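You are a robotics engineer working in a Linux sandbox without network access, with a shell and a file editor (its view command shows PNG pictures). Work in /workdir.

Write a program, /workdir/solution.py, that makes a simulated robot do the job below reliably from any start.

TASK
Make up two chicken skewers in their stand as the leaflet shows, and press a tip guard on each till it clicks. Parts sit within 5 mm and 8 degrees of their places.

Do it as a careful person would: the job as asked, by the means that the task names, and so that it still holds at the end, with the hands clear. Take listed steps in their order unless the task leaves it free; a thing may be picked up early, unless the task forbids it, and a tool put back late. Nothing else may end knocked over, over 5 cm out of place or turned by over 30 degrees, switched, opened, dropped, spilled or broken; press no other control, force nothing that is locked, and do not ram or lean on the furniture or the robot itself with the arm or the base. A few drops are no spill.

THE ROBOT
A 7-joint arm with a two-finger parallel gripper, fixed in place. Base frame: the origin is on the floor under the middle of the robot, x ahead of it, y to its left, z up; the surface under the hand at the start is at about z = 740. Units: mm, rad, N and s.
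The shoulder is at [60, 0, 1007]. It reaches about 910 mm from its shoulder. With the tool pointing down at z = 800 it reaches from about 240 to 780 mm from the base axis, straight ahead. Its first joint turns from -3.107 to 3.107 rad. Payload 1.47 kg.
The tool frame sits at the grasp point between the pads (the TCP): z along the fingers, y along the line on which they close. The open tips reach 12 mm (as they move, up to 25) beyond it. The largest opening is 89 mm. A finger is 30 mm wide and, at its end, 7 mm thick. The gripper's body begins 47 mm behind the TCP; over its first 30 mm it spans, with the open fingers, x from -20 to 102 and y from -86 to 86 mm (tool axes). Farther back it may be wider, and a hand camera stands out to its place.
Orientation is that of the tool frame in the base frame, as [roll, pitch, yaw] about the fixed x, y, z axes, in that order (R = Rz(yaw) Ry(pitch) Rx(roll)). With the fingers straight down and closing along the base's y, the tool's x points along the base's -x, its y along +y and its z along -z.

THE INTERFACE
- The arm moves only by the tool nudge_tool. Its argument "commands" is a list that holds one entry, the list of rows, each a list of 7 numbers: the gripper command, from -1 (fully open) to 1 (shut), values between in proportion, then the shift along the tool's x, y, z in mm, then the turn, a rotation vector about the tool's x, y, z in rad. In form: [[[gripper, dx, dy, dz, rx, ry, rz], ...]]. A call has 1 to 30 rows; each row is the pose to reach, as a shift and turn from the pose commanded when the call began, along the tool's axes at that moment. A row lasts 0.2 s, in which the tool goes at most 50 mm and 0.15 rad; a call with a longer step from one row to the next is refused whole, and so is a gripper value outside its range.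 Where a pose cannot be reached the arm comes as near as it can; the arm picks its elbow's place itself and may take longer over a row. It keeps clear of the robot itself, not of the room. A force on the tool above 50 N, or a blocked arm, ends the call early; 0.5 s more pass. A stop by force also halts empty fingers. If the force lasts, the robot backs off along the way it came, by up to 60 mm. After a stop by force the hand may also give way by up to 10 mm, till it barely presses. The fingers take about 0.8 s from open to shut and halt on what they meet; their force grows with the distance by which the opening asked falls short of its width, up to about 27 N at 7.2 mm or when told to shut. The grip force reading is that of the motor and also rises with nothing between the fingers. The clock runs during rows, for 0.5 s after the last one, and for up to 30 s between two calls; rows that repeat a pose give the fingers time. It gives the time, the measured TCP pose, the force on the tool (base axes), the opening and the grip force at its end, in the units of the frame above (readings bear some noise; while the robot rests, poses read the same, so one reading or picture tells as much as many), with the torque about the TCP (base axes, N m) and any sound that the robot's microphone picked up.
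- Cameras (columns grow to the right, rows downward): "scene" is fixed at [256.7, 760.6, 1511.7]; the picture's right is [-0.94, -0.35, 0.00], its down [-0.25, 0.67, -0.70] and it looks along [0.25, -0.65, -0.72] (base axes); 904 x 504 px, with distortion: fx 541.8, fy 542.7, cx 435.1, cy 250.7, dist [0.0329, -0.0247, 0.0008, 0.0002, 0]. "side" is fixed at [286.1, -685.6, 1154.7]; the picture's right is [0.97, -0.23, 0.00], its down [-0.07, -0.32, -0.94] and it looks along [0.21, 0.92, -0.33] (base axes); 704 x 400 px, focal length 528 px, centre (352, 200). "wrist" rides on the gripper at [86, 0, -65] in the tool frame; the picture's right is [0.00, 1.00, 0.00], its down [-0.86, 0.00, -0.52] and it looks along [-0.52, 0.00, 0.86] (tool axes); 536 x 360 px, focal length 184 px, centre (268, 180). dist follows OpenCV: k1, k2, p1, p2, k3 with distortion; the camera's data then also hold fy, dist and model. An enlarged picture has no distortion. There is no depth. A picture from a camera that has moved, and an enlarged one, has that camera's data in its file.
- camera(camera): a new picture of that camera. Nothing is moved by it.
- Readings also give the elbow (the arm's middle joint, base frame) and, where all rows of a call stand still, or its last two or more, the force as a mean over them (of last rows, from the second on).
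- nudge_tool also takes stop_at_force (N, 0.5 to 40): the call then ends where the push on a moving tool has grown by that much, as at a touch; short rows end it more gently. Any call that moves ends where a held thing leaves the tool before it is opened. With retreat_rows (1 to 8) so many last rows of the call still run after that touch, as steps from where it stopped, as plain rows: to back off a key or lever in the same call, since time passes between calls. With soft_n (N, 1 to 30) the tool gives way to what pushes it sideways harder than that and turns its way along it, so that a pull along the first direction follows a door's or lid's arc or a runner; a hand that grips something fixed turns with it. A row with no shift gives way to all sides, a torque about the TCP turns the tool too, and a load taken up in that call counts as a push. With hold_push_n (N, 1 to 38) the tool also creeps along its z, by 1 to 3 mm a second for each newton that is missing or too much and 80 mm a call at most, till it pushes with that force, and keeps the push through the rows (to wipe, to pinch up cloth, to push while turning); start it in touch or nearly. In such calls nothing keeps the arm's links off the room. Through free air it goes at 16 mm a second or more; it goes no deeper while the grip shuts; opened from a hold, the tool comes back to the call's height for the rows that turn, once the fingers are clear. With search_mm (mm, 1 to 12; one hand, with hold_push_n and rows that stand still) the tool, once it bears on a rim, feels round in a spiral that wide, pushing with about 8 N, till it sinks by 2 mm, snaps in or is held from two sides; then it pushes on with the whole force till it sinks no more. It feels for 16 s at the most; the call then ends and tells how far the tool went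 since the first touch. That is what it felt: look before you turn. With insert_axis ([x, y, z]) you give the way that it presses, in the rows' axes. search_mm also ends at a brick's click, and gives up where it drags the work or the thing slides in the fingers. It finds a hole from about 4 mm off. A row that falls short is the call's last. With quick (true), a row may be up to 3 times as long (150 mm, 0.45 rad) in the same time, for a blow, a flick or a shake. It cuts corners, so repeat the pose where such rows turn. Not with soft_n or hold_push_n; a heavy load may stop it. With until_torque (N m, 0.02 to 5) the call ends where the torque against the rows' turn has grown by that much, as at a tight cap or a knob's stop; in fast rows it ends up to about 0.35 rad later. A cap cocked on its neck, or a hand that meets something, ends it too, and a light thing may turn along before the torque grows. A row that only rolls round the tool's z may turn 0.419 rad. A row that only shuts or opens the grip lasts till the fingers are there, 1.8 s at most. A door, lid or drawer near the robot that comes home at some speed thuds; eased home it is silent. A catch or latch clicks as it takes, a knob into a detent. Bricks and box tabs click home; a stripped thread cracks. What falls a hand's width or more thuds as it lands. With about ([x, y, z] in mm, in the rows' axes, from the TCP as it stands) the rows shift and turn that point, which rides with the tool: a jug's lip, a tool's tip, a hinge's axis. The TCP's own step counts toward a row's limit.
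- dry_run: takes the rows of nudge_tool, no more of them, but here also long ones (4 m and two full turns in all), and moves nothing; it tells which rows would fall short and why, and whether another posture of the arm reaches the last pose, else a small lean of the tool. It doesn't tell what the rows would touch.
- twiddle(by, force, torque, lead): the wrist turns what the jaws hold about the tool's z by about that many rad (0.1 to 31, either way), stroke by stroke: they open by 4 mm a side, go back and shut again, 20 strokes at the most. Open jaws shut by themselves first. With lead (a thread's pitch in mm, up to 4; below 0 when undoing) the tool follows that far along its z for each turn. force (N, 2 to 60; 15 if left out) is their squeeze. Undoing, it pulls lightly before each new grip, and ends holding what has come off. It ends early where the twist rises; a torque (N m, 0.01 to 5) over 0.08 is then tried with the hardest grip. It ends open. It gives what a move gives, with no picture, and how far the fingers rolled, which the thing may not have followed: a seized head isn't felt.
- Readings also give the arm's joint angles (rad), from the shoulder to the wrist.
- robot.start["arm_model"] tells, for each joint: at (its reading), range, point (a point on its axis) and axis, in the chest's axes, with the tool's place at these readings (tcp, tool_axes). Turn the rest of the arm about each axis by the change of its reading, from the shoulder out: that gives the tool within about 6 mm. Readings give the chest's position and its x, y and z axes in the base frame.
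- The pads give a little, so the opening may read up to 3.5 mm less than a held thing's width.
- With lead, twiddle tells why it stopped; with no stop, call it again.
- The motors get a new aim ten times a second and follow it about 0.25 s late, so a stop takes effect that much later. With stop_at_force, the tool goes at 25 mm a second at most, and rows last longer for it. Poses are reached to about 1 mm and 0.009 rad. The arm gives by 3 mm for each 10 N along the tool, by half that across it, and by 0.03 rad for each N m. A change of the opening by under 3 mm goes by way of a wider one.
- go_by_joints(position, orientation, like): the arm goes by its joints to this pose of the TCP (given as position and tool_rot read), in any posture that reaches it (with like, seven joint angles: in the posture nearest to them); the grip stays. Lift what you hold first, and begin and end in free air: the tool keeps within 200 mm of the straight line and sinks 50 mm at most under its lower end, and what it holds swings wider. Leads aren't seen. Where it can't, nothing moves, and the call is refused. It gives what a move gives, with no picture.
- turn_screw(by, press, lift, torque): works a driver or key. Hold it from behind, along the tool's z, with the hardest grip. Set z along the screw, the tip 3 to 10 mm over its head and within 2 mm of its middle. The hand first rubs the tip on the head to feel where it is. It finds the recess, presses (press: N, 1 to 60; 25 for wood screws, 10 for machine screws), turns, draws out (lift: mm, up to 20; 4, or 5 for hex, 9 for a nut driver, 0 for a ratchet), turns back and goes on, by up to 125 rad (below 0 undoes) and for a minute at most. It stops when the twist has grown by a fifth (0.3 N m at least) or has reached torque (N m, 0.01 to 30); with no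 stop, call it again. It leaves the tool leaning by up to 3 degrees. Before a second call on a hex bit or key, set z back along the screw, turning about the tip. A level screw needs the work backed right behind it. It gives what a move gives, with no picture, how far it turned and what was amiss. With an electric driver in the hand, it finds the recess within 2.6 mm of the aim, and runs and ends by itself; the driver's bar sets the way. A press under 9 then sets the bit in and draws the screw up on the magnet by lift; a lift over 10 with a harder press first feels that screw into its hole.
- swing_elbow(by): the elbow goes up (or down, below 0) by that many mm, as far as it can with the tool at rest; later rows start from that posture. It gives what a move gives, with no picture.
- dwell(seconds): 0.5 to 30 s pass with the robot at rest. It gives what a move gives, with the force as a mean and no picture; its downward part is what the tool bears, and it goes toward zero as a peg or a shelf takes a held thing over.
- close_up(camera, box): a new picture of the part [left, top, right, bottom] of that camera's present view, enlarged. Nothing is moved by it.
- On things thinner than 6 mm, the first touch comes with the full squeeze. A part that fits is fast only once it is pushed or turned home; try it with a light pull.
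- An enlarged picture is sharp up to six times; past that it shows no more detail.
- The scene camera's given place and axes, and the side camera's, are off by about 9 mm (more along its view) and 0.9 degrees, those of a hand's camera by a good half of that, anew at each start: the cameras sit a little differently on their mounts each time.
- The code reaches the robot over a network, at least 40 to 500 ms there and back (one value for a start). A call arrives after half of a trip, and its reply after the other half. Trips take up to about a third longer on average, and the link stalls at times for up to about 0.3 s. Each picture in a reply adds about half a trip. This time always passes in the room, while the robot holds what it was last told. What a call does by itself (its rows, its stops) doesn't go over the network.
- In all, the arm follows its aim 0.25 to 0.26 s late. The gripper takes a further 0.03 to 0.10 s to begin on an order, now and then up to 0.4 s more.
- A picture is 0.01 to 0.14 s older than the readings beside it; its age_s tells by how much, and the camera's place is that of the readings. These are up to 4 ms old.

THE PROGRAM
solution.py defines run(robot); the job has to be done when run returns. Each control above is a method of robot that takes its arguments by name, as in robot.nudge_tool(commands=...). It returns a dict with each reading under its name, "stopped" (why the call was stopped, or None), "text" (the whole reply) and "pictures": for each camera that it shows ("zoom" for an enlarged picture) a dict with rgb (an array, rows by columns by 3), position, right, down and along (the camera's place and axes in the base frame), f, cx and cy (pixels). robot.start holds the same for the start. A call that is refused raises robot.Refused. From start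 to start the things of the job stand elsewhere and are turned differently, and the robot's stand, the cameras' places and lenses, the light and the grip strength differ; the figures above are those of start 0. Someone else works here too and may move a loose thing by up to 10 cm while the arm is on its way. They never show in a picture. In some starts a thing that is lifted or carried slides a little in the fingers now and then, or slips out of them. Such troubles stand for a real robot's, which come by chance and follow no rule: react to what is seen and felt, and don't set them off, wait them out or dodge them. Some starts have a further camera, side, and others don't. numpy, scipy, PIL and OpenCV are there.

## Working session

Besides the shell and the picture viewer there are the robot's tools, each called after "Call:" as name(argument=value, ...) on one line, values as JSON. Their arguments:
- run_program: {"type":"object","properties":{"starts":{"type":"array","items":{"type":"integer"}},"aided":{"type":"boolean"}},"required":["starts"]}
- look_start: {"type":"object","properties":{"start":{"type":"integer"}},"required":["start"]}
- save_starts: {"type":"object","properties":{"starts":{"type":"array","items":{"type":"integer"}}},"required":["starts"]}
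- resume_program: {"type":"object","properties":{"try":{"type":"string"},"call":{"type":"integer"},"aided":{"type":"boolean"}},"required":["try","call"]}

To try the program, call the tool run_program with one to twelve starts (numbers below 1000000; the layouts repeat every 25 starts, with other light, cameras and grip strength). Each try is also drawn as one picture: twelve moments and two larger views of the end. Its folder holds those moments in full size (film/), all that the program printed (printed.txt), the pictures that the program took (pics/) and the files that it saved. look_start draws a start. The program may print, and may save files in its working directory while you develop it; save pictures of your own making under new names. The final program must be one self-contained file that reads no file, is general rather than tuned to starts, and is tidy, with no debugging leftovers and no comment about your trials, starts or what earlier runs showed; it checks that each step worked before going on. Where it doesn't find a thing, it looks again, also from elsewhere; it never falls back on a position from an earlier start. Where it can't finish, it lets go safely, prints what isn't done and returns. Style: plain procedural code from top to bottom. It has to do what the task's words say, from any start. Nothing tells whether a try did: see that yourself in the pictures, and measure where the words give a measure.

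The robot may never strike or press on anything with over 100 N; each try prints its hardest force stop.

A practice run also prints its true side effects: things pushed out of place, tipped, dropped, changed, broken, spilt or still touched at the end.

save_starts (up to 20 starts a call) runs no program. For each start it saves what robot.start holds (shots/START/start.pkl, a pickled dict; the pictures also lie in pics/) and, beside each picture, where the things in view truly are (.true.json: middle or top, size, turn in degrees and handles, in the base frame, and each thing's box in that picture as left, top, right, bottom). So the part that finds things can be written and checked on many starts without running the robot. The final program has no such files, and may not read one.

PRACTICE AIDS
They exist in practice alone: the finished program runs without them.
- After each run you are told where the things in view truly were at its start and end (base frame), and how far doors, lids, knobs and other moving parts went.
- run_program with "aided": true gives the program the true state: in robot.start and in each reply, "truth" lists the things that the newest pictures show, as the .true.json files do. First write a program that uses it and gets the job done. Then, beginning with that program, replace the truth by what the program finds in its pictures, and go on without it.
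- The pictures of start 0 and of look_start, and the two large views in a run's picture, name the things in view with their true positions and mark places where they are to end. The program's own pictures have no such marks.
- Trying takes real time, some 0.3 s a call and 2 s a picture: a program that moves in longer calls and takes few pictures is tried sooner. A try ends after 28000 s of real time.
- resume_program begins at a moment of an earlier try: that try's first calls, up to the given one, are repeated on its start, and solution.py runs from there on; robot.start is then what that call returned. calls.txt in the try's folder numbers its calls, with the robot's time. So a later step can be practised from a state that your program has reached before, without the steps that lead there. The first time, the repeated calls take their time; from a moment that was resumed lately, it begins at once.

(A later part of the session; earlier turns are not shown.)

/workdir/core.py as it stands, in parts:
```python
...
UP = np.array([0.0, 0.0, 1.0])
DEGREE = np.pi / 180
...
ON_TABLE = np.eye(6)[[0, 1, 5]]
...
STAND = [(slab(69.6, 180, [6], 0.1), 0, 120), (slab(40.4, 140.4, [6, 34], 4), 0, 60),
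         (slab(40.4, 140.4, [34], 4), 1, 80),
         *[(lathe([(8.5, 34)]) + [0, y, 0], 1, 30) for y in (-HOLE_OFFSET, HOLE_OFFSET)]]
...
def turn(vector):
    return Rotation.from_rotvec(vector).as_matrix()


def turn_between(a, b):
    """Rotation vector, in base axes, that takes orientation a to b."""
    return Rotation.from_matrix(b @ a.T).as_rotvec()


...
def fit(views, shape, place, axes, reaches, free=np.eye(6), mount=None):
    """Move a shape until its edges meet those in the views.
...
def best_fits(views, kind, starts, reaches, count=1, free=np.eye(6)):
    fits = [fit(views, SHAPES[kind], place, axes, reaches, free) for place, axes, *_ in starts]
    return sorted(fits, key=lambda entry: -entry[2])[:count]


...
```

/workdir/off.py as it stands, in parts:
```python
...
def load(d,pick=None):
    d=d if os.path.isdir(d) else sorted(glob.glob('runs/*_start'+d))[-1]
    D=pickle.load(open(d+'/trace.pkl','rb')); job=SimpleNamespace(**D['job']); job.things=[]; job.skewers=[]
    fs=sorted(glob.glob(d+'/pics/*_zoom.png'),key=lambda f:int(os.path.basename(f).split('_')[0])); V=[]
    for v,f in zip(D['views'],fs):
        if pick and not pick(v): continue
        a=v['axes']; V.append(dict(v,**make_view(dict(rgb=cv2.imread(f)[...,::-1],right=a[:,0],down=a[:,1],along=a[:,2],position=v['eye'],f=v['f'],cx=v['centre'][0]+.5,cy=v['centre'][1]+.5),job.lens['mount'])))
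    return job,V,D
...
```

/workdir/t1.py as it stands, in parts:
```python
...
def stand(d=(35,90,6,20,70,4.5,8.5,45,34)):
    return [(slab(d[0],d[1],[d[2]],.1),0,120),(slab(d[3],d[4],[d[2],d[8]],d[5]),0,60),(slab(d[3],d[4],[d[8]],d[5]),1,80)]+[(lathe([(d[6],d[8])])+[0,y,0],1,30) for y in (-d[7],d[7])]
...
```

View /workdir/v/a.png

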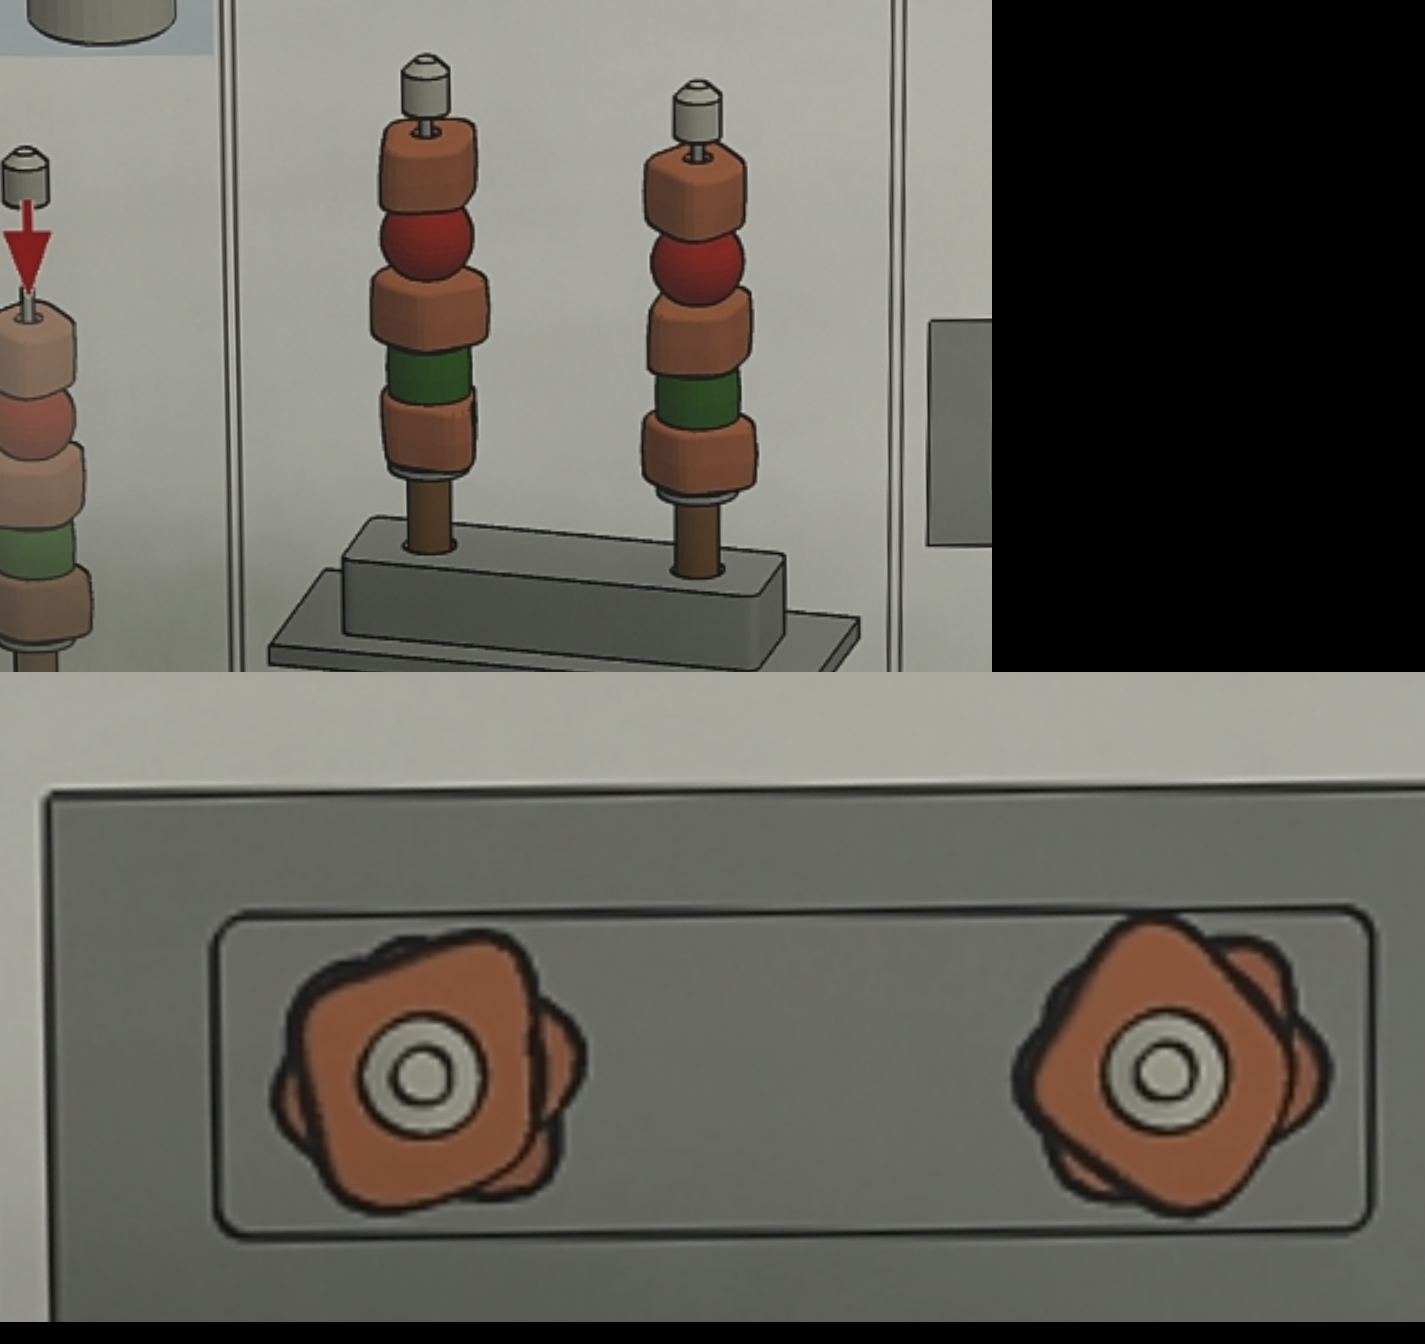

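```bash
cd /workdir && sed -n '205,218p' runs/013_start107/trace.txt | cut -c1-150; echo; sed -n '58,72p' runs/013_start123/trace.txt | cut -c1-150
cat > t18.py <<'E'
from off import *
ORDER=['skewer','chicken','pepper','chicken','tomato','chicken','guard']; Z=[69,43,64,85,109.5,134,163]
for d in ['runs/012_start100','runs/013_start116','runs/013_start118','runs/013_start123']:
    job,V,D=load(d,lambda v:v['stack'][:3]==['look','look_round','make_skewers'])
    print(d,len(V))
    for i in range(14):
        vs=V[2*i:2*i+2]; hole=job.stand[0]+job.stand[1]@[0,45*(-1)**i,34]; out=''
        for k in (i//2,i//2+1):
            if k>6: continue
            kind=ORDER[k]; g=hole+Z[k]*UP
            st=[(g,turn([f,0,0])@turn(a*DEGREE*UP)) for f in (0,np.pi) for a in range(0,360,30)] if kind=='chicken' else [(g,np.eye(3))]
            p,R,q=best_fits(vs,kind,st,[4,3,2,1.5,1])[0]
            out+='%8s q%.2f d%s tilt%.1f | '%(kind,q,(p-g).round(1),np.degrees(np.arccos(abs(R[2,2]))))
        p,R,q=fit(vs,STAND,*job.stand,[6,4,3,2,1.5,1],ON_TABLE)
        if i%2==0 or i==1: print(out,'stand q%.2f'%q,(p-job.stand[0])[:2].round(1),'%.2f'%np.degrees(turn_between(job.stand[1],R)[2]))
E
python t18.py
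```

```text
  #347 t514 pick_up/come_above/glide [416.7, 482.1, 848.1] F [-0.2, 0.1, 0.2] gap 43.3  
   view 132 pick_up TRUTH tomato d[-1.3  1.4 -1.3] yaw150 tilt0
pregrasp tomato [-0.1   0.16  0.  ] [-0.42  0.68  0.  ] q0.59
  #349 t518 mount/pick_up/glide [416.3, 481.1, 794.0] F [0.4, -0.3, -0.6] gap 43.3  
  #350 t519 pick_up/set_fingers/glide [416.2, 481.0, 794.0] F [0.2, -0.5, 0.3] gap 0.0  {'mean force': [0.16, 0.03, 0.06]}
  #351 t520 pick_up/set_fingers/glide [416.2, 481.1, 794.0] F [-0.7, -0.6, 0.3] gap 42.8  {'mean force': [0.12, 0.28, 0.26]}
  #352 t522 pick_up/withdraw/glide [416.6, 480.4, 848.3] F [-0.3, -0.2, -0.2] gap 42.8  
  #353 t524 pick_up/withdraw/glide [415.5, 481.2, 1044.9] F [0.3, 0.9, -0.9] gap 42.8  
NEWPLACE ('cherry tomato', 429.0, 411.0, 770.0) 155.0 0
pose tomato [135, 136, 137] [354.09 397.3  771.28] tilt0 q0.69 TRUTH tomato d[-1.1  0.7 -1.3] yaw-122 tilt0
plan tomato [354.09 397.3  771.28] cost0.9 hold [ 0.   0.  22.5] tilt-0 az 92->180 open 42.7 goal [237.6  568.53 898.28]
  #364 t541 pick_up/set_fingers/glide [185.8, 410.5, 1047.2] F [-1.0, -0.4, 0.2] gap 42.8  {'mean force': [-0.04, -0.2, -0.02]}
  #365 t542 come_above/travel/swing [354.2, 396.8, 1043.0] F [0.4, 0.4, -0.1] gap 42.8  
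  #366 t544 pick_up/come_above/glide [354.2, 399.0, 849.0] F [0.3, -1.0, -0.2] gap 42.8  

  #126 t196 come_above/travel/swing [517.2, 267.2, 1046.9] F [0.2, -0.4, 0.7] gap 42.7  
  #127 t198 pick_up/come_above/glide [517.1, 268.8, 838.9] F [1.1, 0.1, 0.6] gap 42.7  
   view 52 pick_up TRUTH chicken d[-0.8 -0.3  0.5] yaw-150 tilt0
pregrasp chicken [-0.04  0.11  0.  ] [-0.26  0.21  0.  ] q0.67
  #129 t201 mount/pick_up/glide [516.9, 267.2, 785.2] F [1.0, -0.4, -0.5] gap 42.7  
  #130 t203 pick_up/set_fingers/glide [517.0, 267.2, 785.3] F [0.7, -0.5, -0.5] gap 0.0  {'mean force': [-0.05, 0.15, 0.17]}
  #131 t204 pick_up/set_fingers/glide [516.9, 267.2, 785.3] F [-0.5, 0.6, 0.9] gap 43.1  {'mean force': [0.18, 0.15, 0.22]}
  #132 t206 pick_up/withdraw/glide [517.0, 269.0, 839.6] F [0.0, -0.2, -0.3] gap 43.1  
  #133 t208 pick_up/withdraw/glide [517.3, 267.5, 1046.5] F [-0.3, 0.4, 1.3] gap 43.1  
NEWPLACE ('chicken cube', 511.0, 219.0, 766.0) -150.0 0
pose chicken [55, 56, 57] [512.13 218.77 765.52] tilt0 q0.68 TRUTH chicken d[-1.1  0.2  0.5] yaw-150 tilt0
plan chicken [512.13 218.77 765.52] cost1.4 hold [-0. -0. 22.] tilt-30 az -150->1 open 43.1 goal [420.89 285.46 830.52]
  #144 t225 pick_up/set_fingers/glide [374.6, 314.4, 1046.5] F [-0.1, -0.8, 0.6] gap 43.1  {'mean force': [0.04, 0.1, -0.04]}
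  #145 t229 come_above/travel/swing [521.5, 223.8, 1046.5] F [0.4, 0.0, 0.5] gap 43.1  
  #146 t231 pick_up/come_above/glide [521.8, 224.9, 838.6] F [0.7, 0.8, 0.2] gap 43.1  
runs/012_start100 28
  skewer q0.23 d[-1.6 -0.4  1.8] tilt1.1 |  chicken q0.03 d[-0.8  0.6  3.4] tilt4.7 |  stand q0.37 [-0.8 -0.3] -0.03
  skewer q0.25 d[-0.9 -0.2  0.8] tilt0.2 |  chicken q0.01 d[-0.4 -0.4  1.6] tilt6.7 |  stand q0.33 [-0.5 -0.1] -0.06
 chicken q0.66 d[-0.   0.3 -0.3] tilt1.9 |   pepper q0.05 d[-0.5 -0.2  0.4] tilt13.6 |  stand q0.32 [-0.6 -0.3] 0.04
  pepper q0.65 d[-0.3 -1.6 -0.7] tilt0.5 |  chicken q0.05 d[ 0.8 -1.  -3.9] tilt5.4 |  stand q0.29 [-0.7 -0.4] -0.00
 chicken q0.64 d[ 0.  -0.7 -0.3] tilt2.5 |   tomato q0.02 d[1.3 1.4 1.7] tilt11.0 |  stand q0.29 [-0.6 -0.5] 0.04
  tomato q0.62 d[ 0.7 -0.9  0. ] tilt2.4 |  chicken q0.02 d[ 0.8  0.5 -2.5] tilt8.8 |  stand q0.28 [-0.4 -0.5] 0.06
 chicken q0.61 d[ 1.   0.1 -0.9] tilt2.1 |    guard q-0.01 d[-0.3 -0.8 -1.1] tilt4.9 |  stand q0.27 [-0.3 -0.5] -0.02
   guard q0.63 d[-0.1 -0.1 -0. ] tilt1.0 |  stand q0.29 [-0.6 -0.5] 0.01
runs/013_start116 28
  skewer q0.26 d[0.4 0.2 0.9] tilt0.4 |  chicken q0.02 d[0.9 0.1 1.5] tilt5.3 |  stand q0.37 [ 0.5 -0. ] -0.10
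  skewer q0.27 d[-0.1  0.   0.3] tilt0.2 |  chicken q0.02 d[ 0.8 -0.7  0.7] tilt8.3 |  stand q0.32 [ 0.3 -0.1] -0.05
 chicken q0.70 d[-1.6  0.4 -0.5] tilt2.1 |   pepper q-0.02 d[ 1.  -0.4  1.4] tilt8.9 |  stand q0.32 [ 0.1 -0.5] 0.07
  pepper q0.62 d[-1.3 -1.3 -1.2] tilt1.3 |  chicken q0.10 d[-2.  -1.  -0.1] tilt4.1 |  stand q0.23 [-0.  -0.4] -0.01
 chicken q0.54 d[-1.  -0.2 -0.3] tilt1.1 |   tomato q-0.02 d[-1.5  0.   0.3] tilt7.0 |  stand q0.20 [ 0.  -0.4] 0.02
  tomato q0.68 d[0.1 0.2 0.2] tilt1.7 |  chicken q0.04 d[-2.6 -1.5  0.7] tilt12.9 |  stand q0.29 [ 0.  -0.6] 0.13
 chicken q0.60 d[ 0.4 -0.2 -0.3] tilt2.0 |    guard q0.12 d[-0.8  0.8 -4.8] tilt12.2 |  stand q0.29 [ 0.1 -0.3] 0.12
   guard q0.59 d[-0.6 -0.1  0.4] tilt0.3 |  stand q0.27 [-0.1 -0.3] 0.05
runs/013_start118 28
  skewer q0.22 d[-0.5 -0.   1.3] tilt0.1 |  chicken q0.08 d[ 1.2 -2.4 -3.1] tilt9.4 |  stand q0.26 [-0.4 -0.1] 0.04
  skewer q0.23 d[-0.3 -0.3  1.7] tilt0.1 |  chicken q0.05 d[ 0.7 -1.   1.6] tilt6.6 |  stand q0.28 [-0.1 -0.2] 0.05
 chicken q0.69 d[0.2 0.8 0.5] tilt1.9 |   pepper q0.02 d[ 0.7 -0.  -0.6] tilt7.0 |  stand q0.25 [-0.2  0.1] 0.16
  pepper q0.65 d[ 1.1 -0.5 -0.1] tilt1.3 |  chicken q0.08 d[ 1.9 -0.4 -0. ] tilt7.8 |  stand q0.26 [-0.  -0.1] 0.19
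 chicken q0.63 d[ 1.2  0.3 -0.1] tilt3.0 |   tomato q0.08 d[ 2.5 -0.  -5. ] tilt7.3 |  stand q0.27 [ 0. -0.] 0.21
  tomato q0.64 d[1.  0.8 0.3] tilt3.8 |  chicken q0.11 d[0.2 1.7 4. ] tilt5.8 |  stand q0.25 [ 0.1 -0.1] 0.18
 chicken q0.67 d[ 0.8 -0.2 -0.4] tilt3.2 |    guard q0.13 d[-0.4  1.8  1.4] tilt1.3 |  stand q0.19 [-0.1 -0.3] 0.02
   guard q0.64 d[ 0.4  0.1 -0.3] tilt0.8 |  stand q0.24 [-0.1  0.1] 0.27
runs/013_start123 28
  skewer q0.28 d[1.  0.3 2.4] tilt0.4 |  chicken q0.06 d[-0.5  1.   0.6] tilt2.7 |  stand q0.28 [-0.1 -0.3] 0.04
  skewer q0.25 d[0.4 0.1 0.6] tilt0.1 |  chicken q0.02 d[0.9 0.3 1.9] tilt7.0 |  stand q0.35 [-0.1 -0.2] -0.02
 chicken q0.68 d[ 2.  -0.1  0.2] tilt2.3 |   pepper q0.03 d[ 0.2 -0.8 -1. ] tilt6.8 |  stand q0.29 [ 0.1 -0.4] 0.18
  pepper q0.71 d[ 0.3 -0.5 -0.3] tilt1.3 |  chicken q0.06 d[ 0.4 -0.   1.3] tilt8.0 |  stand q0.26 [-0.1 -0.3] -0.01
 chicken q0.65 d[ 0.8 -0.5  0.8] tilt1.5 |   tomato q0.01 d[ 0.6  1.3 -0.9] tilt8.8 |  stand q0.22 [-0.2 -0.1] -0.02
  tomato q0.72 d[ 1.8 -0.3  0.2] tilt1.9 |  chicken q0.06 d[-1.9 -1.9  1.3] tilt3.8 |  stand q0.26 [-0.2 -0.3] -0.02
 chicken q0.60 d[ 1.9  0.2 -0.3] tilt3.7 |    guard q0.02 d[-0.5  0.9 -0.8] tilt11.0 |  stand q0.27 [-0.2 -0.4] 0.04
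   guard q0.40 d[ 0.2 -0.2  1.6] tilt0.4 |  stand q0.23 [-0.1 -0.7] -0.00
```

```bash
cd /workdir && sed -n '18,28p' runs/013_start107/trace.txt | cut -c1-420; grep -h REFUSED runs/01[23]*/trace.txt | sed 's/.*}//' | sort | uniq -c; grep -h "REFUSED.*come_above" runs/01[23]*/trace.txt | sed "s/.*mount\///; s/array//g" | cut -c1-170
```

```text
  #64 t85 pick_up/set_fingers/glide [484.3, 299.5, 787.8] F [-2.0, 1.9, 0.5] gap 3.9  {'mean force': [-0.59, 1.05, 0.05]}
   view 30 pick_up TRUTH skewer d[-0.7  0.2 -1.4] yaw-45 tilt90
  #66 t87 pick_up/withdraw/glide [484.4, 298.9, 843.3] F [0.2, 0.0, 0.8] gap 3.9  
  #67 t89 pick_up/withdraw/glide [483.8, 298.5, 1044.1] F [0.0, 0.5, -0.2] gap 3.9  
   REFUSED go_by_joints make_skewers/mount/deliver/come_above/travel/swing {'position': array([ 229.53,  554.56, 1143.  ]), 'like': array([ 1.24, -0.02,  0.32,  2.3 ,  0.87, -0.67,  2.52]), 'orientation': array([-3.14,  1.36, -2.09])} it found no way there; nothing moved
  #68 t92 come_above/travel/swing [236.6, 316.6, 1188.8] F [0.0, 0.5, -0.7] gap 3.9  
   REFUSED go_by_joints make_skewers/mount/deliver/come_above/travel/swing {'position': array([ 229.53,  554.56, 1143.  ]), 'like': array([ 1.24, -0.02,  0.32,  2.3 ,  0.87, -0.67,  2.52]), 'orientation': array([-3.14,  1.36, -2.09])} it found no way there; nothing moved
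   view 31 deliver TRUTH skewer d[ 0.3 -0.1 -1.1] yaw-5 tilt78
  #70 t99 mount/deliver/glide [230.7, 555.0, 904.1] F [0.8, 0.3, -0.5] gap 3.9  
  #71 t101 mount/deliver/glide [231.1, 554.0, 870.9] F [0.2, -0.1, -0.4] gap 3.9  
   view 32 deliver TRUTH skewer d[-0.2  0.5 -1.2] yaw-5 tilt78
     20  it found no way there; nothing moved
deliver/come_above/travel/swing {'position': ([ 223.76,  561.15, 1143.  ]), 'like': ([ 1.42, -0.04,  0.16,  2.06, -1.59,  1.02, -1.17]), 'orientation': ([-3.14,  1.36, -2
deliver/come_above/travel/swing {'position': ([ 233.56,  564.9 , 1050.  ]), 'like': ([ 1.31,  0.01,  0.03,  2.02, -0.59,  0.61, -2.19]), 'orientation': ([-3.14,  0.66, -2
deliver/come_above/travel/swing {'position': ([ 256.83,  533.98, 1143.  ]), 'like': ([ 1.59,  0.2 ,  0.03,  1.64, -1.14,  1.5 , -1.3 ]), 'orientation': ([3.14, 1.13, 3.14
deliver/come_above/travel/swing {'position': ([ 229.53,  554.56, 1143.  ]), 'like': ([ 1.24, -0.02,  0.32,  2.3 ,  0.87, -0.67,  2.52]), 'orientation': ([-3.14,  1.36, -2
deliver/come_above/travel/swing {'position': ([ 229.53,  554.56, 1143.  ]), 'like': ([ 1.24, -0.02,  0.32,  2.3 ,  0.87, -0.67,  2.52]), 'orientation': ([-3.14,  1.36, -2
deliver/come_above/travel/swing {'position': ([ 303.05,  497.88, 1050.  ]), 'like': ([ 1.04, -0.02, -0.06,  1.98,  0.55,  0.87,  2.  ]), 'orientation': ([-3.14,  0.56, -1
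deliver/come_above/travel/swing {'position': ([ 668.88, -193.99, 1050.  ]), 'like': ([-0.2 ,  0.17, -0.04,  1.83, -0.55,  0.62, -2.24]), 'orientation': ([3.14, 0.66, 2.37
deliver/come_above/travel/swing {'position': ([ 605.59, -266.57, 1050.  ]), 'like': ([-0.59,  0.16,  0.02,  1.77,  0.53,  0.89,  2.04]), 'orientation': ([-3.14,  0.56, -2
```

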